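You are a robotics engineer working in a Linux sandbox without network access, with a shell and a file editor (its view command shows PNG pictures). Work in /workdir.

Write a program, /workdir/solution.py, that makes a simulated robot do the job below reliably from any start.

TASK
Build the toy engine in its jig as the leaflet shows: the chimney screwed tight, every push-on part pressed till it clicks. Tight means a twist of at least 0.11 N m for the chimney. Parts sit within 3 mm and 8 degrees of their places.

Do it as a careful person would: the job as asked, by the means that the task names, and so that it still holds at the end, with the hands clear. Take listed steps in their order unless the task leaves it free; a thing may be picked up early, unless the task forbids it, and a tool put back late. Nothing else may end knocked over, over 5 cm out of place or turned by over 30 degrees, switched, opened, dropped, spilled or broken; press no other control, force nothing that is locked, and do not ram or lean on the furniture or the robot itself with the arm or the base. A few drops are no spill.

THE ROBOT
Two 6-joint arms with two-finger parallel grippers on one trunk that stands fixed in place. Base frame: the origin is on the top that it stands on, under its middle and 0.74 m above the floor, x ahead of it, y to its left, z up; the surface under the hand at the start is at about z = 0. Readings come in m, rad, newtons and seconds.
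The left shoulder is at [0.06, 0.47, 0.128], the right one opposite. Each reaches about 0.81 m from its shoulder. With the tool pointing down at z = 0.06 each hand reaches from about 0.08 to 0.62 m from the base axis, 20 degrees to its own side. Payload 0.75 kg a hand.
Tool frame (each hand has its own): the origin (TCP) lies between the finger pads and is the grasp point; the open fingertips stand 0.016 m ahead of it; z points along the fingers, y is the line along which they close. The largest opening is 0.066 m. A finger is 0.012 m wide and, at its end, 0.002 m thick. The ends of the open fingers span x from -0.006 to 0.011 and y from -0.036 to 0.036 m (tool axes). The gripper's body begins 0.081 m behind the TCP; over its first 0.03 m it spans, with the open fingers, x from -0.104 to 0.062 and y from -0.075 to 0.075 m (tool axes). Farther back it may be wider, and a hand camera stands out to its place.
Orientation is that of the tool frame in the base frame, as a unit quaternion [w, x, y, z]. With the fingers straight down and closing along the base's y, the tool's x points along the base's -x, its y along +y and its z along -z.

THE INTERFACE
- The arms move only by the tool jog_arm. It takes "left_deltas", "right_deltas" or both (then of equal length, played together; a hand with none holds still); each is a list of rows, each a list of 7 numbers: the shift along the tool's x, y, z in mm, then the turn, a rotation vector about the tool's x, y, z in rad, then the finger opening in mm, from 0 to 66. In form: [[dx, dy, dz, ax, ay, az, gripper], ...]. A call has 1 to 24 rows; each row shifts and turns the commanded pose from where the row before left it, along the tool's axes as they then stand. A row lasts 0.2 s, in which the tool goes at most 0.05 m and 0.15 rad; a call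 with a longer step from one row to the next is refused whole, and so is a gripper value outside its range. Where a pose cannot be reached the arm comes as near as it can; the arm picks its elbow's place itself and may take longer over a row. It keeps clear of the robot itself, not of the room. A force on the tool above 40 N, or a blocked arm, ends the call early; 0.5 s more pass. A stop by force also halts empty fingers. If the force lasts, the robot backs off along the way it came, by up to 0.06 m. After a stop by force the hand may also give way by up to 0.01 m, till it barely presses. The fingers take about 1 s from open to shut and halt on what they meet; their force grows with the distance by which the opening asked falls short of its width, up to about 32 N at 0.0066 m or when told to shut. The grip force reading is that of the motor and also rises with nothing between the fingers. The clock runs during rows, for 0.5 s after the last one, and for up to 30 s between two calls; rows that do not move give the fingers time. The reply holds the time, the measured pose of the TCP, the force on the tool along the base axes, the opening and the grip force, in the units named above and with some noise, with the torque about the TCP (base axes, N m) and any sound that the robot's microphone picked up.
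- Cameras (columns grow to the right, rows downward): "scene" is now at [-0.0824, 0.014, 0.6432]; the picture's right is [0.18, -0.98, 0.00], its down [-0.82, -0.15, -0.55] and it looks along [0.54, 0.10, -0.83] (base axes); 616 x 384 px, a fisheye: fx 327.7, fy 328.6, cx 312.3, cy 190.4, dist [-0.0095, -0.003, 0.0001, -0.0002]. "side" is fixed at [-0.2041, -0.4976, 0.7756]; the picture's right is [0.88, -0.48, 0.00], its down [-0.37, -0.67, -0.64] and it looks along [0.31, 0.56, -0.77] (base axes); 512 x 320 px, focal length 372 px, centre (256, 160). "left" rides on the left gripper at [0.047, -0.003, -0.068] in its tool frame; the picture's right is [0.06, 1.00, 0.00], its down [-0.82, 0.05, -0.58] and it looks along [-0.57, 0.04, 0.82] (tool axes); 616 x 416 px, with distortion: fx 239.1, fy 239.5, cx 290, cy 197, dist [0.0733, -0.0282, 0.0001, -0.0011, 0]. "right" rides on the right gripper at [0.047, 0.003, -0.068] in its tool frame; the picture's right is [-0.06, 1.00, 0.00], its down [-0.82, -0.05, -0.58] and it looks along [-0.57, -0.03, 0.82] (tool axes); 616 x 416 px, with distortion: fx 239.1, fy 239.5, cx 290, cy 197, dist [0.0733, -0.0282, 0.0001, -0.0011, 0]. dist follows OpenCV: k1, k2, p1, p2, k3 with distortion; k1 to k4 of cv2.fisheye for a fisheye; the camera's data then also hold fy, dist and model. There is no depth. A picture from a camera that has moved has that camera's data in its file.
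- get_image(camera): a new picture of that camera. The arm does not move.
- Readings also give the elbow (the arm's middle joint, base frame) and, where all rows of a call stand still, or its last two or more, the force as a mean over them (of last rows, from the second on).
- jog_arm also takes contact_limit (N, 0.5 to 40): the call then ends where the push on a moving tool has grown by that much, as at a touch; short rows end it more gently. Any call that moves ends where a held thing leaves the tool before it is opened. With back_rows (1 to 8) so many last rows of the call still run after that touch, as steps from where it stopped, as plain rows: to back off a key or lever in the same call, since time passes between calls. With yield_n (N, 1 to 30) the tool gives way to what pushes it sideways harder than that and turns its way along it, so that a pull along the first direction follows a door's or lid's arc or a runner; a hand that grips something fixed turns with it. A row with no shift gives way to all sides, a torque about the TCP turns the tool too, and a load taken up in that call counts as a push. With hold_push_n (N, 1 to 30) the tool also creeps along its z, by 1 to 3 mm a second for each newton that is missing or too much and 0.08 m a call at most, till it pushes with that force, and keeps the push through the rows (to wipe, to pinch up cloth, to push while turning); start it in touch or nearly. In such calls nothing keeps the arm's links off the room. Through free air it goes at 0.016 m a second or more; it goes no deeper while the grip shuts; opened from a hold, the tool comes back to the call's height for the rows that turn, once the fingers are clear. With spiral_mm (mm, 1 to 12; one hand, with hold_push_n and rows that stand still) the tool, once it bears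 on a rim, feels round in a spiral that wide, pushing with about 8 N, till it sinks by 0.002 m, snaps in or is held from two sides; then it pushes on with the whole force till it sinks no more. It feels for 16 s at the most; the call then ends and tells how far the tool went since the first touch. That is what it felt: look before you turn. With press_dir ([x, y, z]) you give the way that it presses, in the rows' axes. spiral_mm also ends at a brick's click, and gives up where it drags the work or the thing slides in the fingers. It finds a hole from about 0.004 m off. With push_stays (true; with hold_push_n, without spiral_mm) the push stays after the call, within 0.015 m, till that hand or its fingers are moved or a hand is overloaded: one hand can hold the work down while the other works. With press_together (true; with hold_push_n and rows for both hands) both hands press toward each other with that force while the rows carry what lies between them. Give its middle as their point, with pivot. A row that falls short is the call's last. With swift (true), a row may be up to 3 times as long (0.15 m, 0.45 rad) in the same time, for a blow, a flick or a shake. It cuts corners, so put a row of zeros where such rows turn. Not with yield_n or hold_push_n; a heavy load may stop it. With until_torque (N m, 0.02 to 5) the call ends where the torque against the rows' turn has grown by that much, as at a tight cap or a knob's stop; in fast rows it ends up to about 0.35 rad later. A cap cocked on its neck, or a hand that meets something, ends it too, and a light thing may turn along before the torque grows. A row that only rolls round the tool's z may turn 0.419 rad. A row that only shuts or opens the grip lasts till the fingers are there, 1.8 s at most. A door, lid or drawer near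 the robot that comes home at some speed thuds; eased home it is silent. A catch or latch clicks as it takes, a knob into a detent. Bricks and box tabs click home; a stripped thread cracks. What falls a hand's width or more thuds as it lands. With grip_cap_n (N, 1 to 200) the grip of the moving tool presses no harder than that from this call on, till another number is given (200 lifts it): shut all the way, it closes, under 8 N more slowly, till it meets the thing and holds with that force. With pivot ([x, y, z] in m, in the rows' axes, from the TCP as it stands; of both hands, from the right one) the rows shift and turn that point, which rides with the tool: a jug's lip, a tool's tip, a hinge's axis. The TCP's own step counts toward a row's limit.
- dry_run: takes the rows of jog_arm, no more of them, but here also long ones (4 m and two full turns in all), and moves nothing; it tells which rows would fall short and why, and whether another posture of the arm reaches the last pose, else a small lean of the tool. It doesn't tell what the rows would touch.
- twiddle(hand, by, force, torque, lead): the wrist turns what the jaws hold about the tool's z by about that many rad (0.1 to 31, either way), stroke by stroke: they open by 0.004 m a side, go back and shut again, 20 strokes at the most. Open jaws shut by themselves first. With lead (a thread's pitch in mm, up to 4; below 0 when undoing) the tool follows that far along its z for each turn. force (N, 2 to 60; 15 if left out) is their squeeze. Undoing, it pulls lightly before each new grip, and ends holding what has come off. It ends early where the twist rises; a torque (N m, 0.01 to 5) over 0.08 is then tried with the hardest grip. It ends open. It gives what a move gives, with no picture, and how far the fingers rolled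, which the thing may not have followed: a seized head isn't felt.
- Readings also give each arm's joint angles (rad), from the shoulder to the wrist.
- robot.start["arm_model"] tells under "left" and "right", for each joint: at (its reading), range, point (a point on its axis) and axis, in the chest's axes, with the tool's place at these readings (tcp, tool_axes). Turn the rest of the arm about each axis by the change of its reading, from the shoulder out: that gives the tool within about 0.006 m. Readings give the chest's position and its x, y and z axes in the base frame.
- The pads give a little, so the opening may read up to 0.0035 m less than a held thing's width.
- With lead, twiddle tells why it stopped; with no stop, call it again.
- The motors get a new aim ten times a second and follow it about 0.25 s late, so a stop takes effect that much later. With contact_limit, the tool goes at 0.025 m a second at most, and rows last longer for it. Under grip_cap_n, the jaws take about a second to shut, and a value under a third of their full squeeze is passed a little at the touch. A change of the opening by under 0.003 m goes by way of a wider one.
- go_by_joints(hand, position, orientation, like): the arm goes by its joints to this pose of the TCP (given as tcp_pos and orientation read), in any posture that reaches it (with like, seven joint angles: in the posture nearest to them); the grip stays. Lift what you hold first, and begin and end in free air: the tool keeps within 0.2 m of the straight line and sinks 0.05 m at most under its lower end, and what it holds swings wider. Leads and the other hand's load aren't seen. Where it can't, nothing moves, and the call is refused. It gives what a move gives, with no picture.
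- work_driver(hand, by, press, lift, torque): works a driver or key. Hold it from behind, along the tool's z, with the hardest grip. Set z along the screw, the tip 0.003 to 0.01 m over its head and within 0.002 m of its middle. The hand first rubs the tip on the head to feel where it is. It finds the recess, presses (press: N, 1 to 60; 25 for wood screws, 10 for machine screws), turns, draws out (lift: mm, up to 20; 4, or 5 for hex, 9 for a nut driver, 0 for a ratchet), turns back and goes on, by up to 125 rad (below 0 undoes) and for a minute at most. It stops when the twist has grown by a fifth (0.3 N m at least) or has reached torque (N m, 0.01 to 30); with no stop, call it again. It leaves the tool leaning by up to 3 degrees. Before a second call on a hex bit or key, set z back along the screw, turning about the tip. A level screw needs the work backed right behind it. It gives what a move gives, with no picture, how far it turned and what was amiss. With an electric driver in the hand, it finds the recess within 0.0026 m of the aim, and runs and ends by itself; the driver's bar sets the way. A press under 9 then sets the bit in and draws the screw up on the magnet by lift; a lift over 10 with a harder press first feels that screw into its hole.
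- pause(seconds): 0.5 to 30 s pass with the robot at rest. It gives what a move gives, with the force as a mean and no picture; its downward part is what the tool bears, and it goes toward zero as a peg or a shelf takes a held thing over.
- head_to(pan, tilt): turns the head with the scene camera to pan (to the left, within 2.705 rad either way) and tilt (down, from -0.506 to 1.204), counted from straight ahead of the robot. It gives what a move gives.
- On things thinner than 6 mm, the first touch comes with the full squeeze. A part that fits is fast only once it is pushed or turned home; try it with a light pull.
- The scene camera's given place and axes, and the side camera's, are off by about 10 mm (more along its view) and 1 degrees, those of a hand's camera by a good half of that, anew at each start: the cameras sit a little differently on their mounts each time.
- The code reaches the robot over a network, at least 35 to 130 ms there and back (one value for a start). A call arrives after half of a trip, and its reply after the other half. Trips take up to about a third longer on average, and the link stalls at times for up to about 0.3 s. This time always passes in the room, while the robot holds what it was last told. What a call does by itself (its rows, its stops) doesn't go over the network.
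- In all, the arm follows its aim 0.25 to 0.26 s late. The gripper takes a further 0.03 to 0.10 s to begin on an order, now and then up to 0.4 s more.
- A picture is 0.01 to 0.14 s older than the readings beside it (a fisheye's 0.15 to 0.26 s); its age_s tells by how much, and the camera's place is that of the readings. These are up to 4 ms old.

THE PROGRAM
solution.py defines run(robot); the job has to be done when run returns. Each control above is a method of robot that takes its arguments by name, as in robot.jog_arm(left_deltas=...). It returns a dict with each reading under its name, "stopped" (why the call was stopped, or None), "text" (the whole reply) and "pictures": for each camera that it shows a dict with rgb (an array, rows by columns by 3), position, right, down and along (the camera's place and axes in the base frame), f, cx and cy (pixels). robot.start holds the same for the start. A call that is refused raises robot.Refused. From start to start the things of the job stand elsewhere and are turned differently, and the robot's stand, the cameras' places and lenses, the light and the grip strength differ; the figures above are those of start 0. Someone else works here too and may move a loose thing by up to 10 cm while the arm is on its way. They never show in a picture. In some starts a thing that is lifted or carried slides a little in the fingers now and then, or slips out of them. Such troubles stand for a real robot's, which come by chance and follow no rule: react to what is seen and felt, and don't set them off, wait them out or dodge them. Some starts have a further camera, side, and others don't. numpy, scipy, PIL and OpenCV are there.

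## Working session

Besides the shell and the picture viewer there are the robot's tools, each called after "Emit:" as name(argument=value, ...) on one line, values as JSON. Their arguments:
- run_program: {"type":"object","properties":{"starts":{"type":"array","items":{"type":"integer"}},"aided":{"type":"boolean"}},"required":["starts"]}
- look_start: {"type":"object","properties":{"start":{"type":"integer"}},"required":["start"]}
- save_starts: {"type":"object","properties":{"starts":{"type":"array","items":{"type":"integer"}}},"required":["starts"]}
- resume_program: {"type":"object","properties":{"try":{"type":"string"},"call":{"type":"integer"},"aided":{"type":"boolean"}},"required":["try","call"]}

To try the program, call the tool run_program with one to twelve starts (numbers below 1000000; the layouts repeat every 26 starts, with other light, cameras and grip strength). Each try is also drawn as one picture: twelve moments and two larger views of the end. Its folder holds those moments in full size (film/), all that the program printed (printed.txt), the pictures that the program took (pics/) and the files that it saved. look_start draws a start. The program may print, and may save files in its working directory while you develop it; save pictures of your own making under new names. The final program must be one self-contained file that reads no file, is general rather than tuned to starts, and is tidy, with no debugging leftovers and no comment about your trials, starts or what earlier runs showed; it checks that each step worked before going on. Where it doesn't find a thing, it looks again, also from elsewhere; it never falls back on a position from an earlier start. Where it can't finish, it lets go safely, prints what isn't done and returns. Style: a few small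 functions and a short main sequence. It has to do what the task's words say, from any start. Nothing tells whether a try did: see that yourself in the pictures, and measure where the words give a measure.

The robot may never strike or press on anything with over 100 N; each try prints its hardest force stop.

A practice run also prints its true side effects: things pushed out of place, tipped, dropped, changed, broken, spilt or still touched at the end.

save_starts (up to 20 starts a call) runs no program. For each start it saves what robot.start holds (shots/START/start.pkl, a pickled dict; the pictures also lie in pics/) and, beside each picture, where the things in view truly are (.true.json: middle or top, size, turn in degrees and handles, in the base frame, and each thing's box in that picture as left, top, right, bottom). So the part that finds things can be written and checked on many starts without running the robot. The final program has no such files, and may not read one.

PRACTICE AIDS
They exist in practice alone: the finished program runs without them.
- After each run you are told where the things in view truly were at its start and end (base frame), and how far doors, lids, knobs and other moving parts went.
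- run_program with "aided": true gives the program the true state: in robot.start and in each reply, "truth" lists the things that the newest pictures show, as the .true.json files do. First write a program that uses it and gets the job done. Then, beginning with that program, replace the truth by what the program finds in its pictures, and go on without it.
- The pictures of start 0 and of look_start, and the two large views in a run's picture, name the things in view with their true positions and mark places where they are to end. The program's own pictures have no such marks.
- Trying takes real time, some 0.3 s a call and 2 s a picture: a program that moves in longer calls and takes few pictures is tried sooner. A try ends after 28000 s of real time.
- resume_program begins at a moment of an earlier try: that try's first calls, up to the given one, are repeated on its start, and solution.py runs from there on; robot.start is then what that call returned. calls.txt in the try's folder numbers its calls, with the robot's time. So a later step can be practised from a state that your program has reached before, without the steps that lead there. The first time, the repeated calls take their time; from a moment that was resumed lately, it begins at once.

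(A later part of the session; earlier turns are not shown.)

```bash
cd /workdir; cat src/c_vision.py
```

```text
# ---------------------------------------------------------------- fitting shapes to pictures

EDGE_NOISE = 1.5  # pixels
SCREENS = [SHAPES[name] for name in ('finger', 'other finger', 'leaflet')]  # these hide what lies behind them
SHOWS = 0.22  # the share of its edges that a picture has to show of a thing


def tint(rgb):
    """Two shares of hue that shading hardly changes, and a little of the brightness."""
    r, g, b = np.moveaxis(np.asarray(rgb, np.float32), -1, 0)
    total = r + g + b + 30
    return np.stack([(r - g) / total, ((r + g) / 2 - b) / total, 0.1 * np.log(np.maximum(total, 10))], -1)


def likeness(tints, colour):
    """How much each tint looks like the colour, be it shaded or blurred into the table's: from 0 to 1."""
    seen, expected = (tints - tint(TABLE)) * (1, 1, 1.5), (tint(colour) - tint(TABLE)) * (1, 1, 1.5)
    size = norm(expected)
    if size == 0:
        return np.exp(-0.5 * norm(seen / (0.025, 0.035, 0.07)) ** 2)
    share = np.clip(seen @ expected / size ** 2, np.clip(0.85 - 0.65 * size, 0.45, 1), 1.4)[..., None]
    slack = (0.02 + 0.12 * share * size + 0.02 * (max(colour) < 60)) * (1, 1, {STEEL: 3.5, GREY: 1.6}.get(colour, 1.2))
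    darkness = np.clip(-seen[..., 2] / 0.04 - 2.6, 0, 1) * (norm(seen[..., :2]) < 0.2)
    return np.maximum(np.exp(-0.5 * norm((seen - share * expected) / slack) ** 2), darkness * (max(colour) < 60))


def balanced(rgb):
    """The picture with its brightness and colour cast set so that the table has its usual colour."""
    few = rgb[::4, ::4]
    for _ in range(2):
        table = norm((tint(few) - tint(TABLE))[..., :2]) < 0.055
        if table.mean() > 0.02:
            gain = (TABLE / np.percentile(few[table], 60, axis=0)).astype(np.float32)
            rgb, few = rgb * gain, few * gain
    return rgb


def sample(image, pixels):
    pixels = pixels.astype(np.float32)
    return cv2.remap(image, pixels[..., 0], pixels[..., 1], cv2.INTER_LINEAR, borderMode=cv2.BORDER_REPLICATE)


class View:
    """A picture with its lens. Points are given in the camera's frame."""

    def __init__(self, picture):
        self.rgb = balanced(picture['rgb'].astype(np.float32))
        self.size = np.array(self.rgb.shape[1::-1])
        self.focal = np.float32([picture['f'], picture.get('fy', picture['f'])])
        self.centre, self.dist = np.float32([picture['cx'], picture['cy']]), np.float32(picture.get('dist', np.zeros(5)))
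        self.fisheye = picture.get('model') == 'fisheye'
        self.pose = framed(*(picture[key] for key in ('position', 'right', 'down', 'along')))
        self.fingers, self.tints = [], tint(self.rgb)
        self.resembles = cache(lambda colour: likeness(self.tints, colour).astype(np.float32))
        self.expect([])

    def expect(self, things):
        """Takes note of the known things, given in the base frame, so that they count as background."""
        self.known, covers = seen_from(self, things), defaultdict(lambda: np.zeros(self.rgb.shape[:2], np.uint8))
        for shape, T in self.known:
            for colour, points in [(None, shape.points)] if shape in SCREENS else shape.pieces:
                points = carry(T, points)
                if (points[:, 2] > 10).any():
                    outline = cv2.convexHull(self.project(points[points[:, 2] > 10]).astype(np.int32))
                    cv2.fillConvexPoly(covers[colour], outline, 1)
        self.hidden, self.maps = covers.pop(None, 0) > 0, {}
        self.explained = np.max([0 * self.resembles(TABLE)] + [cv2.dilate(cover, np.ones((7, 7))) * self.resembles(colour)
                                                               for colour, cover in covers.items()], 0)

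    def like(self, colour):
        """How much each pixel looks like a new thing of this colour, or like background if it is the table's."""
        colour = tuple(map(int, colour))
        if colour not in self.maps:
            image = self.resembles(colour)
            image = np.maximum(image, self.explained) if colour == TABLE else image * (1 - 0.85 * self.explained)
            self.maps[colour] = np.where(self.hidden, np.float32(0.15), image)
        return self.maps[colour]

    def project(self, points):
        depth = np.maximum(points[..., 2], 1)
        x, y = points[..., 0] / depth, points[..., 1] / depth
        square, k = x * x + y * y, self.dist
        if self.fisheye:
            radius = np.sqrt(square) + 1e-9
            angle = np.arctan(radius)
            square = angle * angle
            scale = angle * (1 + square * (k[0] + square * (k[1] + square * (k[2] + square * k[3])))) / radius
            u, v = x * scale, y * scale
        else:
            square = np.minimum(square, 3.0)
            scale = 1 + square * (k[0] + square * k[1]) + 2 * k[2] * y + 2 * k[3] * x
            u, v = x * scale + k[3] * square, y * scale + k[2] * square
        return np.stack([u * self.focal[0] + self.centre[0], v * self.focal[1] + self.centre[1]], -1)

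    def shows(self, points, margin=4):
        pixels = self.project(points)
        return (points[..., 2] > 10) & ((pixels > margin) & (pixels < self.size - 1 - margin)).all(-1)


class Edges:
    """The visible edge samples of a rigid group of (shape, pose in the group) at the pose T before the camera."""

    def __init__(self, view, group, T, others=(), most=700):
        found = []
        for shape, inside in group:
            index = shape.facing(inv(T @ inside)[:3, 3])
            found.append(np.c_[carry(inside, shape.points[index]), shape.along[index] @ inside[:3, :3].T])
        found = np.vstack(found)
        found = found[view.shows(carry(T, found[:, :3]))]
        found = found[np.random.default_rng(0).permutation(len(found))[:3 * most]]
        points = carry(T, found[:, :3])
        rays, along = unit(points), found[:, 3:] @ T[:3, :3].T
        aside = unit(np.cross(rays, along)) * 1.5 / view.focal[0]
        things = [(shape, T @ inside) for shape, inside in group] + list(others)
        met = cast(things, unit(np.vstack([rays, rays - aside, rays + aside])))
        reach, colours, normals = (a.reshape(3, len(rays), *a.shape[1:]) for a in met)
        colours[reach > 9e3] = TABLE
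        change = tint(colours[2]) - tint(colours[1])
        real = (norm(change) > 0.01) | (norm(normals[2] - normals[1]) > 0.5) | (abs(reach[2] - reach[1]) > 4)
        clear = (reach[0] > norm(points) - 0.4) & (reach[1:].min(0) > norm(points) - 5)
        keep = np.flatnonzero(real & clear & (norm(np.cross(rays, along)) > 0.2))[:most]
        self.view, self.points, self.along, self.change = view, found[keep, :3], found[keep, 3:], change[keep]
        self.place(T)

    def place(self, T):
        """Works out each sample's pixel, its normal there and how a small step of the group moves it."""
        points = carry(T, self.points)
        self.pixels = self.view.project(points)
        slopes = np.stack([self.view.project(points + 0.01 * axis) - self.pixels for axis in T[:3, :3].T], -1) / 0.01
        tangent = unit(np.einsum('nij,nj->ni', slopes, self.along))
        self.normal = np.c_[-tangent[:, 1], tangent[:, 0]]
        self.flow = np.concatenate([slopes, np.cross(self.points[:, None], slopes)], -1)
        self.slope = np.einsum('ni,nij->nj', self.normal, self.flow)

    def agreement(self, before, after):
        """How well a change of colour across each edge agrees with the expected one, from 0 to 1."""
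        size = norm(self.change)[:, None]
        agreed = np.einsum('nkc,nc->nk', tint(after) - tint(before), self.change) / (0.25 * size ** 2 + 1e-9)
        return np.where(size > 0.03, np.clip(agreed, 0, 1), 1)

    def match(self, width):
        """For each sample, how far along its normal the picture's edge lies (pixels), and how clear it is."""
        steps = np.arange(-np.ceil(2.5 * width) - 2, np.ceil(2.5 * width) + 2.1, 0.5)
        line = self.pixels[:, None] + steps[:, None] * self.normal[:, None]
        tangent = self.normal[:, None, ::-1] * (1, -1)
        colour = sum(sample(self.view.rgb, line + t * tangent) for t in (-1.3, 0, 1.3)) / 3
        jump = norm(colour[:, 4:-2] - colour[:, 2:-4]) + 0.5 * norm(colour[:, 5:-1] - colour[:, 1:-5])
        contrast = jump / (colour[:, 3:-3].sum(-1) / 3 + 40) * self.agreement(colour[:, :-6], colour[:, 6:])
        left, middle, right = jump[:, :-2], jump[:, 1:-1], jump[:, 2:]
        clearness = ((middle >= left) & (middle > right)) * (contrast ** 2 / (contrast ** 2 + 0.2 ** 2))[:, 1:-1]
        best = np.arange(len(line)), (clearness * np.exp(-0.5 * (steps[4:-4] / width) ** 2)).argmax(1)
        fine = 0.25 * (right - left)[best] / np.maximum((2 * middle - left - right)[best], 1e-6)
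        return steps[4:-4][best[1]] + np.clip(fine, -0.25, 0.25), clearness[best]

    def score(self, moves, blur):
        """How well the picture, blurred, shows these edges after each of many small steps of the group."""
        few = slice(0, 250)
        pixels = self.pixels[few, None] + (self.flow[few] @ moves.T).swapaxes(1, 2)
        image = cv2.GaussianBlur(self.view.tints, (0, 0), 0.7 * blur)
        aside = blur * self.normal[few, None]
        seen = sample(image, pixels + aside) - sample(image, pixels - aside)
        size = norm(self.change[few])[:, None]
        agreed = (seen @ self.change[few, :, None])[..., 0] / (size ** 2 + 1e-9).astype(np.float32)
        return np.where(size > 0.03, np.tanh(2 * agreed), 0.4 * np.tanh(norm(seen) / 0.03)).mean(0)


def search(edges, doubt):
    """The small step of the group, within the covariance doubt, after which its edges show best."""
    random = np.random.default_rng(1)
    root = np.linalg.cholesky(doubt)
    moves = 1.3 * random.standard_normal((1500, 6))
    gain, axes = np.linalg.eigh(root.T @ edges.slope.T @ edges.slope @ root / len(edges.slope))
    for blur in (3.0, 3.0, 2.0, 1.5, 1.0):
        merit = edges.score(moves @ root.T, blur) - 0.004 * (moves ** 2).sum(1)
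        best = moves[np.argsort(-merit)[:30]]
        jitter = np.minimum(0.5 * blur / np.sqrt(gain + 1e-9), 0.4) * random.standard_normal((570, 6)) @ axes.T
        moves = np.vstack([best, np.repeat(best, 19, 0) + jitter])
    return root @ best[0]


class Fit:
    """The pose of a group before the camera, from a guess with the covariance doubt in the group's frame."""

    def __init__(self, view, group, guess, doubt, others=(), wide=True):
        self.pose, self.quality, self.doubt = guess, 0.0, doubt
        edges, firm = Edges(view, group, guess, others), inv(doubt)
        if len(edges.points) >= 15 and wide:
            self.pose = guess @ step(search(edges, doubt))
        for widths in ((3, 2.5, 2), (1.5, 1.2, 1, 1)):
            edges = Edges(view, group, self.pose, others)
            if len(edges.points) < 15:
                return
            for width in widths:
                edges.place(self.pose)
                offset, clearness = edges.match(width)
                move, off_guess = np.zeros(6), unstep(inv(guess) @ self.pose)
                for _ in range(4):
                    miss = offset - edges.slope @ move
                    weight = clearness / (1 + (miss / (0.5 * width)) ** 2) ** 2
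                    sureness = (edges.slope.T * weight) @ edges.slope / EDGE_NOISE ** 2
                    pull = edges.slope.T @ (weight * offset) / EDGE_NOISE ** 2
                    move = np.linalg.solve(sureness + firm, pull - firm @ off_guess)
                self.pose = self.pose @ step(move)
        self.quality = np.average(clearness * np.exp(-0.5 * miss ** 2), weights=np.where(norm(edges.change) > 0.03, 1, 0.2))
        self.doubt = inv(sureness + firm)


def seen_from(view, things):
    """Things given in the base frame, and the fingers of a hand's camera, as they lie before the camera."""
    return placed(things, inv(view.pose)) + view.fingers


def doubt_at(T, frame, mm, degrees):
    """What a small step of a frame, with these deviations, does to a thing at T that goes with it."""
    A = adjoint(inv(T) @ frame)
    return A @ spread(mm, degrees) @ A.T


class Looks:
    """How a group on the table looks from nine sides: coloured points on it and points of the table round it."""

    def __init__(self, group):
        corners = np.vstack([carry(T, shape.corners) for shape, T in group])
        self.group, self.size = group, norm(corners[:, :2]).max()
        self.breadth, self.height = np.ptp(corners[:, :2], axis=0).min(), min(corners[:, 2].max(), 40)
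        cell, random, rows = max(1, self.size / 50), np.random.default_rng(0), []
        across = np.arange(-self.size - 30, self.size + 30, cell)
        grid = np.stack(np.meshgrid(across, across, [5000]), -1).reshape(-1, 3)
        for turn, tilt in [(0, 0), *[(turn, 38) for turn in range(0, 360, 45)]]:
            eye = flat(0, 0, self.height / 2, turn * DEG) @ pose(turn=(np.pi - tilt * DEG) * Y) @ flat(0, 0, -5000)
            reach, colours, normals = cast([(shape, inv(eye) @ T) for shape, T in group], unit(grid))
            missed = reach.reshape(len(across), -1) > 9e3
            outside, nearest = distance_transform_edt(missed, cell, return_indices=True)
            points = carry(eye, unit(grid) * reach.reshape(missed.shape)[tuple(nearest)].reshape(-1, 1))
            colours[missed.ravel()] = TABLE
            usable = np.flatnonzero((~missed | (abs(outside - 5 - cell) < cell)).ravel() & (points[:, 2] < 60))
            _, kinds, counts = np.unique(colours[usable], axis=0, return_inverse=True, return_counts=True)
            steady = np.where(np.isin(colours[:, 0], STEEL + GREY), 0.2 + abs(normals @ eye[2, :3]), 1)  # steep metal mirrors the table
            worth = counts[kinds.ravel()] ** -0.5 * steady[usable]
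            rows += [np.r_[points[i], colours[i], -eye[:3, 2]] for i in random.choice(usable, 64, p=worth / worth.sum())]
        self.points, colours, self.sides = np.split(np.float32(rows), 3, axis=1)
        self.palette, kinds = np.unique(colours, axis=0, return_inverse=True)
        self.kinds, self.table = kinds.ravel(), (self.palette == TABLE).all(1)

    def poses(self, view, tries):
        """The poses of tries given as x, y, yaw, a rise toward the camera and two tilts."""
        T, middles = np.tile(np.eye(4), (len(tries), 1, 1)), tries[:, :3] * (1, 1, 0) + self.height / 2 * Z
        T[:, :3, :3] = Rotation.from_euler('ZXY', tries[:, [2, 4, 5]]).as_matrix()
        T[:, :3, 3] = middles + tries[:, 3:4] * unit(view.pose[:3, 3] - middles) - self.height / 2 * T[:, :3, 2]
        return T

    def merit(self, views, poses):
        """How well the pictures' colours agree with the group at each pose, from 0 to 1."""
        batches, merits = np.array_split(poses, len(poses) // 100 + 1), 1
        for view in views:
            images = np.stack([view.like(colour) for colour in self.palette])
            merits = merits * np.concatenate([self.agreement(view, images, batch) for batch in batches])
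        return merits ** (1 / len(views))

    def agreement(self, view, images, poses):
        T = np.float32(inv(view.pose) @ poses)
        points = (T[:, :3].swapaxes(0, 1).reshape(-1, 4) @ np.insert(self.points, 3, 1, axis=1).T).reshape(3, len(T), -1)
        columns, rows = (view.project(np.moveaxis(points, 0, -1)) + 0.5).astype(np.int32).T
        seen = images[self.kinds[:, None], rows.clip(0, view.size[1] - 1), columns.clip(0, view.size[0] - 1)]
        weight = np.exp(-12 * (self.sides @ np.einsum('nij,ni->jn', T[:, :3, :3], unit(T[:, :3, 3])) + 1))
        member = np.eye(len(self.palette), dtype=np.float32)[self.kinds].T
        totals = member @ weight + 1e-12
        shares = np.where(self.table[:, None], 1, totals / totals[~self.table].sum(0))
        return ((0.1 + 0.9 * (member @ (weight * seen)) / totals) ** shares).prod(0)

    def leaders(self, tries, merits, count):
        """The best tries at different places."""
        best = []
        while len(best) < count and merits.max() > 0:
            best.append(merits.argmax())
            merits = merits * (norm(tries[:, :2] - tries[best[-1], :2]) > 8 + 0.4 * self.size)
        return tries[best]

    def hunches(self, view, middle, radius):
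        """Places within radius of middle that have the group's colours, with background round them."""
        def share(colour, mm):
            return cv2.blur(view.like(colour), (1 + 2 * int(mm * view.focal[0] / view.pose[2, 3]),) * 2)[rows, columns]

        tries = np.random.default_rng(0).uniform(-1, 1, (int(radius ** 2 / 3), 6)) * (radius, radius, np.pi, 0, 0, 0)
        tries = tries[norm(tries[:, :2]) < radius] + np.r_[middle[:2], 0, 0, 0, 0]
        centres = carry(inv(view.pose), tries[:, :3] * (1, 1, 0) + self.height / 2 * Z)
        columns, rows = view.project(centres).astype(int).clip(0, view.size - 1).T
        near, far, amounts = self.breadth / 2, self.breadth / 2 + 25, np.bincount(self.kinds) * ~self.table
        apart = (far ** 2 * share(TABLE, far) - near ** 2 * share(TABLE, near)) / (far ** 2 - near ** 2)
        own = np.prod([(0.03 + share(colour, near)) ** amount for colour, amount in zip(self.palette, amounts / amounts.sum())], 0)
        hope = (own - 0.03) * (0.05 + apart.clip(0, 1) ** 2) * view.shows(centres)
        return self.leaders(tries[hope > 0.003], hope[hope > 0.003], 24) if hope.max() > 0.006 else tries[:0]

    def polish(self, views, tries, count, askew=False):
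        """Shifts and turns the tries, and tilts them if they may lie askew, to where the colours agree best."""
        random = np.random.default_rng(0)
        for stride, keep, spun in ((0.25, 20, 240), (0.25, 14, 60), (0.2, 10, 60), (0.2, 8, 10), (0.1, 7, 10), (0.1, 6, 0), (0.04, count, 0)):
            many = 400 if askew else 80
            jitter = stride * random.standard_normal((spun + many, 1, 6)) * (self.size + 5, self.size + 5, 1.5, 40 * askew, askew, askew)
            jitter[:spun, :, 2] += random.integers(1, 16, (spun, 1)) * np.pi / (8 if keep > 8 else 2)
            jitter[spun + many // 3:] *= 10 ** random.uniform(-1.5, 0, (many - many // 3, 1, 6))
            shift = (jitter[..., 0] + 1j * jitter[..., 1]) * np.exp(1j * tries[:, 2])
            moved = tries + jitter
            moved[..., :2] = tries[:, :2] + np.stack([shift.real, shift.imag], -1)
            tries = np.vstack([tries, *moved]).clip((-1e4, -1e4, -99, 0, -0.8, -0.8), (1e4, 1e4, 99, 70, 0.8, 0.8))
            tries = self.leaders(tries, self.merit(views, self.poses(views[0], tries)), 1 if askew else keep)
        return tries

    def judge(self, views, T, askew=False):
        """Fits the group that lies near the pose T, flat on the table unless askew; gives a score and its pose."""
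        doubt, qualities = spread((2 + self.size / 40) * (1 - Z / 2), (8, 8, 7) if askew else (0.5, 0.5, 7)), []
        for view in views:
            doubt = doubt + doubt_at(T, view.pose, (0.7, 0.7, 6 if len(views) == 1 or (askew and not qualities) else 1.5), 0.2)
            fit = Fit(view, self.group, inv(view.pose) @ T, doubt, view.known)
            T, doubt = view.pose @ fit.pose, 4 * fit.doubt
            qualities.append(fit.quality)
        if not askew:
            x, y, _ = view.pose[:3, 3] + (T - view.pose)[:3, 3] * view.pose[2, 3] / (view.pose - T)[2, 3]
            T = flat(x, y, 0, yaw_of(T))
        return np.mean(qualities) * self.merit(views, T[None])[0], T

    def find(self, views, middle, radius, heading=0.0, bias=0.08, count=4, askew=False):
        """Where the group may lie within radius of middle, as (score, pose) pairs, the best first.

        Turns near to heading are favoured by the share bias. With askew it may also lie on other things.
        """
        view, found = views[0], []
        tries = np.vstack([self.hunches(view, middle, radius) for view in views])
        for place in self.polish(views, tries, count) if len(tries) else ():
            poses = self.poses(view, place + np.outer(range(4), np.eye(6)[2]) * np.pi / 2)
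            merits = self.merit(views, poses)
            rivals = [self.judge(views, T) for T in poses[merits > 0.75 * merits.max()]]
            if askew and self.support(view, poses[0]) < 12:
                score, T = self.judge(views, self.poses(view, self.polish(views, place[None], 1, askew))[0], askew)
                rivals.append((score * 0.85 * (self.support(view, T) < 6), T))
            found += best_first((score * (1 + bias * np.cos(yaw_of(T) - heading)), T) for score, T in rivals)[:1]
        return best_first(found)

    def support(self, view, T):
        """How near the group at this pose comes to a known thing."""
        return clearance(carry(inv(view.pose) @ T, self.points[~self.table[self.kinds]]), view.known).min()
```

View /workdir/runs/061_start26019/pics/005_scene.png

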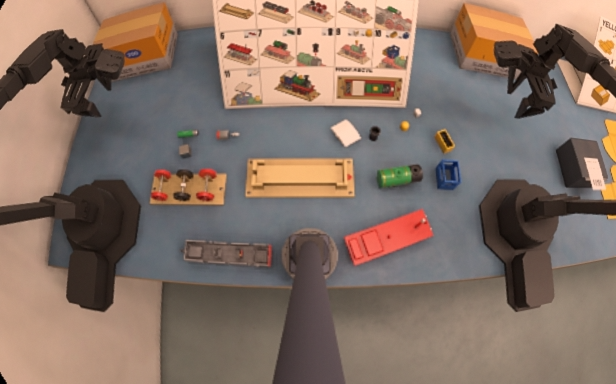

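```bash
cd /workdir; cat src/g_work.py
```

```text
# ---------------------------------------------------------------- picking up and putting down

# A way to take hold of a part: the part's pose, the tool's pose in its frame, its width between the fingers,
# and whether it can be put on like that.
Grasp = namedtuple('Grasp', 'part tool width final')
JAWS = np.array(list(product((-2, 2.3, 6.5), np.arange(-60, 60.1), range(-8, 17, 4))))


def final_tool(part, lean, cant=0):
    """The tool's pose in the part's frame as it puts the part on; the chimney is held on the wrist's axis."""
    (x, z), facing = part.hold, np.pi * (part in BODY)
    tips = pose((x - lean / 7, 0, z + abs(lean) / 15), cant * DEG * X) @ pose(turn=lean * DEG * Y) @ flat(0, 0, 0, facing)
    return tips @ FINGERS_DOWN @ inv(PAD) @ flat(PAD[0, 3] * (part.name == 'chimney'), 0)


def final_tools(bench, arm, part):
    """Those poses, the best first, that leave room by the head's pole, also for an aim that is misread and pressed lower.

    Where room is short, the hand takes the footplate farther ahead, and leans aside for the other parts.
    """
    seat, side = bench.engine @ seat_of(part), np.sign(inv(bench.jig)[1, 3])
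    ways = [(0, 0), (50, 0)] if part.name == 'footplate' else [(0, 0), (0, 2.5), (0, 5)]
    tools = [flat(ahead, 0) @ final_tool(part, lean, cant * side) for ahead, cant in ways for lean in part.leans]
    poles = alone('pole') + alone('pole', raised(arm.misreading(seat @ tools[0]), 12))
    room = [clearance(carry(seat @ tool, hand(part.width)), poles, 2.0).min() for tool in tools]
    return [tool for tool, mm in zip(tools, room) if mm > max(room) - 2.4][:len(part.leans)]


def final_grasps(bench, arm, part, where):
    """(merit, grasp) for holding the part so that it can go straight on."""
    seat = bench.engine @ seat_of(part)
    for (rank, tool), T in product(enumerate(final_tools(bench, arm, part)), where @ twins(part.name)):
        turn = gap(seat @ tool, T @ tool)[3:]
        if tilt_of(T @ tool @ FINGERS_DOWN) < 35 * DEG and abs(T[2, 1]) < 0.35:
            strain = arm.strain([raised(seat @ tool, max(part.hover + 8, 55))])[0]
            yield 25 - 2 * rank - strain - 6 * norm(turn[:2]) - 30 * abs(T[2, 1]) - abs(turn[2]), Grasp(T, tool, part.width, True)


def other_grasps(part, where):
    """(merit, grasp) for holding the part anyhow, to stand it elsewhere: the more from its top the better."""
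    where = max(where @ twins(part.name), key=lambda T: T[2, 2] - 2 * abs(T[2, 1]))
    points = SHAPES[part.name].points
    middle, lowest = carry(where, np.minimum(middle_of(part.name), points.mean(0))), carry(where, points)[:, 2].min()
    lines = [(0, np.cos(a), np.sin(a)) for a in np.arange(0, 180, 12) * DEG] if part.name == 'boiler' else np.eye(3)
    for line, side, lean, aside in product(lines @ where[:3, :3].T, (1, -1), (0, -15, 15, -30, 30, -39, 44), (0, -0.35, 0.35)):
        across, down = side * line, unit(line * line[2] - Z)
        if abs(across[2]) < 0.62:
            T = framed(middle / 1000, np.cross(across, down), across, down) @ pose(aside * size_of(part.name) * X, -lean * DEG * Y)
            tool = inv(where) @ T @ flat(0, 0, min(10, (middle[2] - lowest - 3 - abs(lean) / 12) / -T[2, 2])) @ inv(PAD)
            inside = JAWS[clearance(carry(tool, JAWS), alone(part.name), 1) < 0.5, 1]
            if len(inside) and np.ptp(inside) < 59:
                slant = tilt_of(tool @ FINGERS_DOWN) / DEG
                tool = tool @ flat(0, (inside.min() + inside.max()) / 2)
                yield -abs(lean) / 10 - slant / 10 - max(slant - 40, 0) / 2 - 30 * abs(aside), Grasp(where, tool, np.ptp(inside), False)


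def cramp(bench, arm, T, opening, part):
    """How awkward it is for the hand to come to this pose along its fingers."""
    poses = [T, T @ flat(0, 0, -35), T @ flat(0, 0, -70), raised(T, 50)]
    return arm.strain(poses).max() + max(10 - bench.room(arm, poses, min(opening, 66), part).min(), 0) ** 2 / 2


def hover_over(bench, arm, part):
    """Brings the open hand before the part, for the best grasp that the arm can take, if need be with little slack."""
    def drawbacks(T, width):
        failures = sum(np.exp(-norm(gap(T, before) / (6, 6, 6, 0.5, 0.5, 0.5)) ** 2) for before in bench.tried)
        return cramp(bench, arm, T, width + 12, part) + 25 * failures

    grasps = [*final_grasps(bench, arm, part, bench.loose[part]), *other_grasps(part, bench.loose[part])]
    grasps = best_first((merit - drawbacks(grasp.part @ grasp.tool, grasp.width), grasp) for merit, grasp in grasps)
    for slack, (merit, grasp) in product((4, 1), [pair for pair in grasps if pair[0] > -120][:12]):
        T, arm.opening = grasp.part @ grasp.tool, min(grasp.width + 8 + slack, 66)
        if arm.gap > arm.opening + 4:  # the robot judges a way with the fingers as they stand
            arm.grip(arm.opening)
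        corners = slack * np.array([(1, 1, -0.5), (1, -1, -0.5), (-1, -1, -0.5), (-1, 1, -0.5)])
        way = bench.plan(arm, T @ flat(0, 0, -70), [pose(corner) @ T for corner in corners])
        say('grasp', slack, merit, grasp.final, grasp.width, six(grasp.tool @ FINGERS_DOWN), way and [T[:3, 3].round() for T in way])
        if way:
            arm.go(*way)
            bench.loose[part] = grasp.part
            return grasp
    raise Trouble('the hand cannot get at it')


def see_loose(bench, view, part, mm):
    """Sets the loose part's pose from a picture; tells whether it shows there."""
    where, tilt = bench.loose[part], 2 * mm if part in bench.fallen else 0.4
    doubt = doubt_at(where, pose(centre_of(part, where)), (mm, mm, 1 + tilt / 3), (tilt, tilt, mm))
    fit = Fit(view, alone(part.name), inv(view.pose) @ where, doubt, seen_from(view, bench.others(part)))
    bench.loose[part] = view.pose @ fit.pose
    say('see', part.name, fit.quality, six(inv(where) @ bench.loose[part]))
    return fit.quality > SHOWS


def reach_for(bench, arm, part):
    """Follows the part to where it now lies, till the hand stands before it; gives the grasp."""
    for _ in range(5):
        if part not in bench.loose:
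            search_for(bench, arm, part)
        grasp, view = hover_over(bench, arm, part), arm.look()
        if part not in SLOTS and part not in bench.fallen:
            score, T = explain(bench, [view], part, grasp.part)[0]
            if score > 0.08:
                bench.loose[part] = min(T @ twins(part.name), key=lambda T: norm(gap(grasp.part, T)[3:]))
        seen = see_loose(bench, view, part, 3)
        shift, turn = norm(gap(grasp.part, bench.loose[part]).reshape(2, 3))
        if not seen or shift > 20:
            bench.lose(part, bench.loose[part])
        elif shift < 10 and turn < 8 * DEG:
            return grasp
    raise Trouble('it is not where it seemed to be')


def pick(bench, arm, part):
    """Picks the part up; tells whether it is held so that it can go on."""
    grasp = reach_for(bench, arm, part)
    bench.tried.append(bench.loose[part] @ grasp.tool)
    depth = min(-carry(inv(grasp.tool @ PAD), SHAPES[part.name].corners)[:, 2].min(), 32)
    for back in (depth + 8, 0):
        T = bench.loose[part] @ grasp.tool
        arm.go(T @ flat(0, 0, -back - 2), pace=10)
        arm.ease(T @ flat(0, 0, -back), (1, 1, 1))
        if back and not see_loose(bench, arm.look(), part, 1.5):
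            raise Trouble('it has been moved')
    shift = gap(inv(grasp.tool), inv(arm.tool) @ bench.loose[part])[:3]
    arm.grip(0)
    say('gripped', arm.gap, shift)
    if not -4.5 < arm.gap - grasp.width < 3:
        raise Trouble('the fingers missed it')
    del bench.loose[part], bench.tried[-1]
    arm.held = pose(shift * (1, 0, 1)) @ inv(grasp.tool)
    lift(arm, part)
    see_held(bench, arm, arm.look(), 1.5)
    return grasp.final


def lift(arm, part):
    """Lifts the held part, first drawing it out from under the rim of the arm's own foot."""
    ways = (carry(arm.tool @ arm.held, SHAPES[part.name].corners) - arm.pivots[0]) * (1, 1, 0)
    under = 120 - norm(ways).min()
    if under > 0:
        arm.go(raised(arm.tool, 5), pose(under * unit(ways.mean(0))) @ raised(arm.tool, 6), pace=5)
    arm.go(raised(arm.tool, 30), pace=8)


def see_held(bench, arm, view, slack):
    """Sets the held part's pose in the hand from a picture; it may have slid by about slack mm, or by much more."""
    def fit_within(across, along):
        doubt = doubt_at(arm.held, PAD, (across, min(across, 1.2), along), (0.4, 1.5 * along, 0.4))
        return Fit(view, alone(bench.todo[0].name), inv(arm.mount) @ arm.held, doubt, seen_from(view, bench.others()), along > 0.5)

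    fit = fit_within(slack, slack)
    steady = norm(gap(arm.held, arm.mount @ fit.pose)[:3]) < 1
    if fit.quality < 0.6 or not steady:
        rivals = (0.08 * steady, fit), (0, fit_within(1.5, 5)), (-0.08, fit_within(5, 5))
        say('rivals', [round(fit.quality, 2) for _, fit in rivals])
        _, fit = best_first((bonus + rival.quality, rival) for bonus, rival in rivals)[0]
    say('held', [round(fit.quality, 2)], six(inv(arm.held) @ arm.mount @ fit.pose))
    if fit.quality < SHOWS:
        raise Trouble('it does not show in the hand')
    arm.held = arm.mount @ fit.pose


def let_go(arm, wider=4.5):
    """Opens by so many mm, and draws the fingers up along their faces."""
    arm.relax()
    arm.held = None
    arm.grip(arm.gap + wider)
    start = arm.tool
    up = unit(Z - start[:3, 1] * start[2, 1])
    arm.go(pose(18 * up) @ start, pace=4, free=False)
    arm.go(pose(40 * up) @ start, pace=6)
    arm.opening = min(arm.gap + 16, 66)
    arm.go(pose(40 * up + 15 * Z) @ start, pace=12)


def ways_to_stand(arm, part):
    """(merit, pose) for the held part at the origin: as near to upright as the hand's slant allows."""
    held = max(arm.held @ twins(part.name), key=lambda T: -T[2, 2])
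    slant, corners = tilt_of(FINGERS_DOWN @ held), SHAPES[part.name].corners
    axis = unit(np.cross(inv(held)[:3, 2], -Z))
    for left, yaw in product({max(slant - most * DEG, 0) for most in (38, 44, 60, 75)}, (0, -25, 25, -90, 90, 180)):
        T = flat(0, 0, 0, yaw * DEG) @ pose(turn=left * axis)
        T = raised(T, -carry(T, corners)[:, 2].min())
        drop = max(8 - carry(T @ inv(held), HAND)[:, 2].min(), 0)
        heading = (T @ twins(part.name))[:, 0, 0].max()
        yield 8 * heading - left / DEG / 4 - drop / 2, raised(T, drop), held


def put_aside(bench, arm, part):
    """Stands the held part on a free spot of the table where it is easy to take hold of."""
    corners, side, spots = SHAPES[part.name].points[::15], 1 if part in BODY else -1, []
    for (merit, T, held), x, y in product(ways_to_stand(arm, part), range(130, 300, 30), range(-120, 160, 30)):
        where = bench.jig @ flat(side * x, y) @ T
        points = carry(where, corners)
        crowding = 30 - min(clearance(points, bench.others()).min(), bench.margin(points) - 15)
        spots.append((merit - crowding - arm.strain([where @ inv(held)])[0] - norm(gap(arm.tool, where)[:2]) / 100, where))
    tools = [flat(0, 0, 0, yaw_of(bench.jig)) @ rests(part.name)[0] @ tool for tool in final_tools(bench, arm, part)[:2]]
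    spots = [(merit - cramp(bench, arm, where @ inv(held), arm.gap + 5, part)
              - min(cramp(bench, arm, flat(*where[:2, 3]) @ tool, part.width + 12, part) for tool in tools), where)
             for merit, where in best_first(spots)[:250]]
    for merit, where in best_first(spots)[:12]:
        way = bench.plan(arm, raised(where @ inv(held), 25), [where @ inv(held), raised(where @ inv(held), 55)])
        say('spot', merit, six(where), bool(way))
        if way:
            arm.held = held
            arm.go(*way)
            with suppress(Trouble):
                see_held(bench, arm, arm.look(), 1)
            arm.go(raised(where @ inv(arm.held), 8), pace=5)
            arm.go(raised(where @ inv(arm.held), 1), pace=3)
            if carry(where, corners)[:, 2].min() < 4:
                arm.push(3)
            bench.lose(part, flat(*centre_of(part, where)[:2], 0, yaw_of(where)) @ rests(part.name)[0])
            if tilt_of(where) < 3 * DEG:
                bench.loose[part] = bench.fallen.pop(part)
            return let_go(arm)
    raise Trouble('there is no free spot for it')


# ---------------------------------------------------------------- putting the parts on

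def see_engine(bench, view, mm, hidden_by):
    """Sets the engine's pose, as this hand finds it, from a picture."""
    group = bench.built + alone('jig', flat(0, 0, -BED))
    fit = Fit(view, group, inv(view.pose) @ bench.engine, doubt_at(bench.engine, view.pose, mm, 0.25), seen_from(view, hidden_by), mm > 1)
    say('engine', fit.quality, np.sqrt(np.diag(fit.doubt))[:3], six(inv(bench.engine) @ view.pose @ fit.pose))
    if fit.quality > 0.35:
        bench.engine = view.pose @ fit.pose


def sight(bench, arm, part, mm):
    view = arm.look()
    see_held(bench, arm, view, mm / 1.5)
    see_engine(bench, view, mm, alone(part.name, arm.tool @ arm.held))


def over_seat(bench, arm, part, height, x=0, y=0):
    """The tool's pose that holds the part so far from its seat."""
    return bench.engine @ seat_of(part) @ flat(x, y, height) @ inv(arm.held)


def off_seat(bench, part, T):
    """The shift (mm) and turn (degrees) of a part at T from its seat."""
    return unstep(inv(bench.engine @ seat_of(part)) @ T) / (1, 1, 1, DEG, DEG, DEG)


def line_up(bench, arm, part):
    """Brings the part over its seat, looking first from beside it, where it hides less of the engine."""
    aside = 32 * np.sign(bench.jig[:2, 1] @ bench.jig[:2, 3])
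    bench.travel(arm, over_seat(bench, arm, part, part.hover + 8, y=aside + 10 * np.sign(aside)))
    arm.go(over_seat(bench, arm, part, part.hover, y=aside), pace=5)
    sight(bench, arm, part, 2)
    arm.go(over_seat(bench, arm, part, part.hover), pace=6)
    arm.ease(over_seat(bench, arm, part, part.hover), (1, 1, 3))
    sight(bench, arm, part, 0.7)
    for height in np.arange(part.hover - 8, part.entry + 3, -8):
        arm.go(over_seat(bench, arm, part, height), pace=4)


def check_hold(bench, arm, part):
    """The fingers have to clear the engine when the part is home."""
    points = [carry(T, shape.points) for shape, T in placed(fingers(part.width), seat_of(part) @ inv(arm.held))]
    say('hold', clearance(np.vstack(points), bench.built + alone('jig', flat(0, 0, -BED))).min())
    if clearance(np.vstack(points), bench.built + alone('jig', flat(0, 0, -BED))).min() < 0.2 and bench.slid.count(part) < 3:
        bench.slid.append(part)
        raise Trouble('it has slid in the fingers')


def aim_at_seat(bench, arm, part, x=0, y=0):
    """Brings the part to just above where it may first touch."""
    arm.ease(over_seat(bench, arm, part, part.entry + 3, x, y))
    sight(bench, arm, part, 0.6)
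    check_hold(bench, arm, part)
    arm.ease(over_seat(bench, arm, part, part.entry, x, y))
    say('entry', off_seat(bench, part, arm.tool @ arm.held))


def lower(bench, arm, part, x, y):
    """Lowers the part onto its seat and presses it, harder and harder while it goes in."""
    def left():
        return off_seat(bench, part, arm.tool @ arm.held)[2]

    joints = bench.loose_joints()
    for height in (part.entry - 2.5, *np.arange(part.entry - 5, -1, -7)):
        arm.go(over_seat(bench, arm, part, height, x, y), pace=3, free=False)
        say('down', height, off_seat(bench, part, arm.tool @ arm.held))
        if left() > height + 7:
            break
    for force in (4, 8, 12, 16, 20):
        if bench.loose_joints() < joints:
            break
        arm.push(force)
        say('push', force, off_seat(bench, part, arm.tool @ arm.held), arm.reply.get(arm.side + '_mean force'))
        home = not part.clicks and left() < (5.5 if part.name == 'chimney' else 1.2)
        if force > 4 and (home or left() > part.entry - 3):
            break
    arm.relax()


def insert(bench, arm, part):
    """Tries till the part is home, each time lifting it and aiming a little elsewhere."""
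    snaps = arm.snaps
    for x, y in ((0, 0), (0, 0), (0.8, 0), (-0.8, 0), (0, 0.8), (0, -0.8)):
        aim_at_seat(bench, arm, part, x, y)
        if part.name == 'roof':  # it drops in by itself, and is pressed afterwards
            return arm.go(over_seat(bench, arm, part, 4.5), pace=3, free=False)
        lower(bench, arm, part, x, y)
        if part.clicks and arm.snaps > snaps:
            return
        sight(bench, arm, part, 1.2)
        off = off_seat(bench, part, arm.tool @ arm.held)
        say('relaxed', off)
        if not part.clicks and norm(off[:2]) < 2.6 and off[2] < (7 if part.name == 'chimney' else 3.2):
            return
        arm.go(raised(arm.tool, part.entry + 8 - off[2]), pace=4, free=False)
    raise Trouble('it does not go in')


def press_lightly(bench, arm, part):
    """Presses the roof with the shut fingertips, no harder than it takes to click: more would loosen the cab."""
    top = raised(bench.engine @ seat_of(part) @ final_tool(part, 0), SHAPES[part.name].corners[:, 2].max() - part.hold[1])
    snaps = arm.snaps
    arm.grip(0)
    arm.go(raised(top, 20), pace=8)
    arm.ease(raised(top, 5), (1, 1, 1))
    arm.go(raised(top, 3), pace=2, free=False)
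    for _ in range(26):
        if arm.snaps == snaps:
            arm.send([arm.aim + arm.torques(0.7) / STIFFNESS] * 3)
            say('tip', gap(top, arm.tool)[:3], arm.reply.get(arm.side + '_mean force'))
    arm.relax()
    arm.go(raised(top, 40), pace=6, free=False)
    arm.grip(66)


def press_again(bench, arm, part, tool):
    """Takes hold of a part where it sits, and presses it till it clicks."""
    arm.opening, sounds = min(part.width + 14, 66), arm.snaps + arm.pops
    tool = seat_of(part) @ tool
    bench.travel(arm, bench.engine @ tool @ flat(0, 0, -80))
    see_engine(bench, arm.look(), 2, alone(part.name, bench.engine @ seat_of(part)) * (part in bench.todo))
    arm.go(bench.engine @ tool @ flat(0, 0, -3), pace=6)
    arm.ease(bench.engine @ tool @ flat(0, 0, -1))
    arm.grip(0)
    say('holding', part.name, arm.gap, gap(bench.engine @ tool, arm.tool)[:3], arm.reply.get(arm.side + '_mean force'))
    for force in (4,) if part.name == 'roof' else (4, 8, 12, 16):
        if arm.snaps + arm.pops == sounds:
            arm.push(force)
            say('again', force, gap(bench.engine @ tool, arm.tool)[:3], arm.reply.get(arm.side + '_mean force'))
    arm.relax()
    arm.grip(part.width + 14)
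    arm.go(arm.tool @ flat(0, 0, -80), pace=6, free=False)


def screw_down(bench, arm, part):
    """Turns the chimney that stands on its stud, stroke by stroke, till it is tight."""
    roll, place = np.eye(6)[5] * np.sign(arm.axes[5] @ arm.rest_tool[:3, 2]), (bench.engine @ seat_of(part))[:3, 3]
    x, y, _ = unit(place * (1, 1, 0)) + unit((place - arm.pivots[0]) * (1, 1, 0))
    arm.held, enough = None, 0.22
    for stroke in range(24):
        arm.grip(40)
        start = flat(*place + (part.hold[1] + 21 - min(0.3 * stroke, 4)) * Z, np.arctan2(y, x) + 70 * DEG) @ FINGERS_DOWN
        arm.go(start)
        arm.ease(start, (0.7, 0.7, 2))
        arm.grip(0)
        if abs(arm.gap - part.width) > 4.5:
            raise Trouble('the fingers missed it')
        arm.push(4)
        aim = arm.aim
        free = arm.send([aim + roll * angle for angle in np.arange(0.06, 2.1, 0.06)], until_torque=0.12)
        say('stroke', stroke, free, arm.gap, gap(start, arm.tool)[:3], arm.twist)
        twists = [0, 0]
        while not free and len(twists) < 25:
            arm.send([arm.aim + 0.03 * roll] * 2)
            twists.append(arm.twist)
            if min(twists[-2:]) > enough:
                say(np.array(twists))
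                arm.push(8)
                return let_go(arm, 14)
        enough = enough if free else max(enough - 0.03, 0.16)
    raise Trouble('it does not get tight')


def sits(bench, arm, part, height=0):
    """Looks whether the part, let go, sits in its place, or about so high over it."""
    view = arm.look()
    see_engine(bench, view, 1.2, alone(part.name, bench.engine @ seat_of(part)))
    expected = raised(bench.engine @ seat_of(part), height)
    fit = Fit(view, alone(part.name), inv(view.pose) @ expected, spread((1.5, 1.5, 2), 1.5), seen_from(view, bench.others(part)))
    shift, turn = norm(gap(expected, view.pose @ fit.pose).reshape(2, 3))
    say('SEAT', part.name, fit.quality, off_seat(bench, part, view.pose @ fit.pose))
    return fit.quality > 0.38 and shift < 2.6 + 2 * height and turn < 6 * DEG
```

```bash
cd /workdir; cat src/h_main.py; cat dev/load.py; cat dev/pole1.py | head -40
```

```text
def get_clear(bench, arm, part):
    """After a trouble: rises, and stands the part aside if it is still in the hand."""
    if arm.held is None or arm.gap < 5:
        bench.lose(part, bench.loose.get(part, flat(*(arm.tool @ PAD)[:2, 3]) @ rests(part.name)[0]))
        return let_go(arm)
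    arm.go(raised(arm.tool, 30), pace=5, free=False)
    with suppress(Trouble):
        see_held(bench, arm, arm.look(), 2)
    put_aside(bench, arm, part)


def clear_away(bench, arm):
    """Sets down what the hand still holds, on a free spot or else where it is, and parks the hand."""
    if arm.held is not None:
        with suppress(Trouble):
            get_clear(bench, arm, bench.todo[0])
    if arm.held is not None:
        with suppress(Trouble):
            arm.send(arm.route([raised(arm.tool, 18 - arm.tool[2, 3])], 4) or [], contact_limit=6)
        with suppress(Trouble):
            let_go(arm)
    with suppress(Trouble):
        bench.park(arm)


def take(bench, arm, part):
    """Picks the part up, first righting or shifting it where it lies awkwardly."""
    for _ in range(4):
        if pick(bench, arm, part):
            return
        put_aside(bench, arm, part)
    raise Trouble('it lies awkwardly')


def landed(bench, arm, part):
    """Whether a part that was lost over its seat has come to sit there."""
    seat = bench.engine @ seat_of(part)
    return (part not in bench.loose and norm(gap(bench.fallen[part], seat)[:2]) < 40
            and bench.visit(arm, [raised(seat @ tool, 55) for tool in final_tools(bench, arm, part)])
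            and sits(bench, arm, part, 2.5 * (part.name == 'chimney')))


def fasten(bench, arm, part, clicked):
    """Screws or presses the part that is in its place, and checks it by its twist, its click or its looks."""
    if part.name == 'chimney':
        return screw_down(bench, arm, part)
    if arm.opening == 0:
        let_go(arm, 11 if part in BODY else 4.5)
    if part.name == 'roof' and not clicked():
        press_lightly(bench, arm, part)
    elif part.clicks and not clicked():
        press_again(bench, arm, part, final_tools(bench, arm, part)[0])
    if not (clicked() if part.clicks else sits(bench, arm, part)):
        bench.loose[part] = bench.engine @ seat_of(part)
        raise Trouble('it does not sit right')


def put_on(bench, part):
    """Does one step of the leaflet with the arm on that end of the jig, beginning again after a trouble."""
    def clicked():
        return part.clicks and arm.snaps > snaps

    arm = bench.work_with(front=part in BODY)
    snaps = arm.snaps
    for attempt in range(8):
        try:
            if attempt and not clicked():
                get_clear(bench, arm, part)
            if not (attempt and (clicked() or landed(bench, arm, part))):
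                take(bench, arm, part)
                line_up(bench, arm, part)
                insert(bench, arm, part)
            return fasten(bench, arm, part, clicked)
        except Trouble as trouble:
            print(f'{part.name}: {trouble}')
            say('TROUBLE', part.name, trouble, six(arm.tool), arm.gap)
    raise Trouble(f'the {part.name} could not be put on')


def mend(bench):
    """After a pop: presses the push-on parts once more, one after another, till the loose one clicks.

    The rear arm takes those that carry others, the cab from behind and so under the roof's eaves.
    """
    footplate, _, _, dome, headlamp, bunker, cab, roof = BODY
    cab, footplate = cab._replace(hold=(-18.7, 8), leans=(-40,)), footplate._replace(hold=(-10, 11))
    for part in (cab, roof, bunker, cab, footplate, headlamp, dome):
        if bench.loose_joints() > 0 and all(part.name != other.name for other in bench.todo):
            with suppress(Trouble):
                press_again(bench, bench.work_with(front=part not in (cab, footplate)), part, final_tool(part, part.leans[0]))


def get_ready(bench):
    """Finds the jig and what stands round it, and calibrates both arms on the jig."""
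    bench.find_jig()
    bench.find_fixtures()
    first_guess, sightings = bench.jig, []
    for arm in bench.arms:
        learn_arm(bench, arm, first_guess, sightings)
        bench.park(arm)
    bench.find_fixtures()
    bench.survey()


def run(robot):
    bench = Bench(robot)
    try:
        get_ready(bench)
        for part in list(bench.todo):
            checkpoint(bench)
            put_on(bench, part)
            bench.built += alone(part.name, seat_of(part))
            bench.todo.remove(part)
            mend(bench)
        print('A push-on part has come loose.' if bench.loose_joints() > 0 else 'The engine is built.')
    except (Trouble, robot.Refused) as trouble:
        print(f'Stopped: {trouble}. Not put on:', ', '.join(part.name for part in bench.todo))
    for arm in bench.arms:
        clear_away(bench, arm)
# loads the sources as one namespace
import sys,pickle,json,os,glob,time
os.environ["OMP_NUM_THREADS"]="1";os.environ["OPENBLAS_NUM_THREADS"]="1"
sys.path[:0]=['/workdir/dev']
def say(*a): pass
for _f in sorted(glob.glob('/workdir/src/*.py')): exec(compile(open(_f).read(),_f,'exec'))
cv2.setNumThreads(1)
np.set_printoptions(precision=2,suppress=True,linewidth=200)
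from sheet import sheet,lab
TRUE={'engine chassis':'chassis','geared wheelset':'geared wheelset','plain wheelset':'wheelset','engine motor':'motor','ballast weight':'weight','green boiler':'boiler','green cell':'cell','red footplate':'footplate','chimney':'chimney','yellow dome':'dome','headlamp':'headlamp','blue cab':'cab','cab roof':'roof','coal bunker':'bunker','engine leaflet':'leaflet'}
def truth_poses(tr):
    out={}
    for t in (tr['things'] if isinstance(tr,dict) else tr):
        n=TRUE.get(t['name'])
        if n:
            c=np.array(t['centre'])*1000; T=flat(c[0],c[1],c[2] if 'wheel' in n else c[2]-t['size'][2]*500,t['yaw']*DEG)
            out[n]=T@flat(6.5,0) if n=='chassis' else T
    return out
def overlay(view,edges_list,s=2,crop=None,gamma=1):
    im=(255*(view.rgb.clip(0,255)/255)**gamma).astype(np.uint8)[:,:,::-1]
    im=cv2.resize(im,None,fx=s,fy=s,interpolation=cv2.INTER_CUBIC)
    for e in edges_list:
        if len(e.points)==0: continue
        off,cl=e.match(1.0)
        for p,o,c in zip(e.pixels,off,cl):
            col=(0,255,0) if abs(o)<.8 and c>.3 else (255,0,255)
            q=((p+.5)*s-.5).round().astype(int); cv2.rectangle(im,tuple(q),tuple(q+(s>2.5)),col,-1)
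    if crop is not None: x0,x1,y0,y1=(np.array(crop)*s).astype(int); im=im[y0:y1,x0:x1]
    return im
def six(T): u=unstep(T); return np.r_[u[:3],u[3:]/DEG].round(2)
class Fake:
    def __init__(s,start): s.start=start
    def get_image(s,camera): return {'pictures':{camera:s.pic}}
def replay(arm,e):
    arm.note(e['read']); arm.robot.pic=e['pic']; return arm.look()
NAME={id(v):k for k,v in SHAPES.items()}
def pack(g): return [(NAME.get(id(s),'?'),T) for s,T in g]
def unpack(g): return [(SHAPES[n],T) for n,T in g]
def views(run):
    V=[]; f=open(glob.glob('/workdir/runs/%s*/views.pkl'%run)[0],'rb')
    while f.peek(1): V+=pickle.load(f)
    for v in V: v['pic']['rgb']=cv2.imdecode(v['pic']['rgb'],1)
    return V
def view_of(r):
    v=View(r['pic']); v.pose=r.get('pose',v.pose); v.fingers=unpack(r.get('fingers',[])); return v
def wrap(angle): return (angle + np.pi) % (2 * np.pi) - np.pi
import os; os.chdir('/tmp')
for f in ('load','hooks'): exec(open('/workdir/dev/%s.py'%f).read())
def bench_at(run,call):
    b=Bench.__new__(Bench); restore(b,None,(run,call)); b.engine=raised(b.jig,BED); return b
if __name__=='__main__':
  b=bench_at('051_start198',444); arm=b.arms[0]
  def read_of(T):
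    j=arm.solve(T,np.array([1.5,.7,.9,0,1.6,0.])); return None if j is None else arm.chain(j-arm.offsets)[0]
  import ast
  for l in open('/workdir/runs/052_start198/log.txt'):
    m=re.match(r'\[448\] (\w+) dx (\d+) open (\d+) (\{.*\})',l)
    if m:
        part=[p for p in BODY if p.name==m[1]][0]; out={}
        if int(m[3])!=part.width: continue
        for lean,h in ast.literal_eval(m[4]).items():
            if re.match(r'-?\d+$',h):
                T=read_of(raised(b.engine@seat_of(part)@flat(int(m[2]),0)@final_tool(part,lean),int(h)))
                out[lean]=(int(h),round(clearance(carry(T,hand(part.width)),alone('post')).min(),1),round(clearance(carry(T,hand(part.width)),alone('pole')).min(),1))
        print(m[1],m[2],re.sub(r'np.float64','',str(out)))
  for run,call in (('054_start224',432),('054_start250',427)):
    b=bench_at(run,call); print(run,[ (a.offsets/DEG).round(2) for a in b.arms],six(b.jig))
    for part in WORKS+BODY:
        arm=b.arms[part in WORKS]
        print(part.name,[(lean,cant,[float(round(clearance(carry(b.engine@seat_of(part)@final_tool(part,lean,cant*np.sign(inv(b.jig)[1,3])),hand(part.width+5)),[p]).min(),1)) for p in arm.pole]) for cant in ((0,2.5,5,7.5) if part.name=='footplate' else (0,)) for lean in part.leans])
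```

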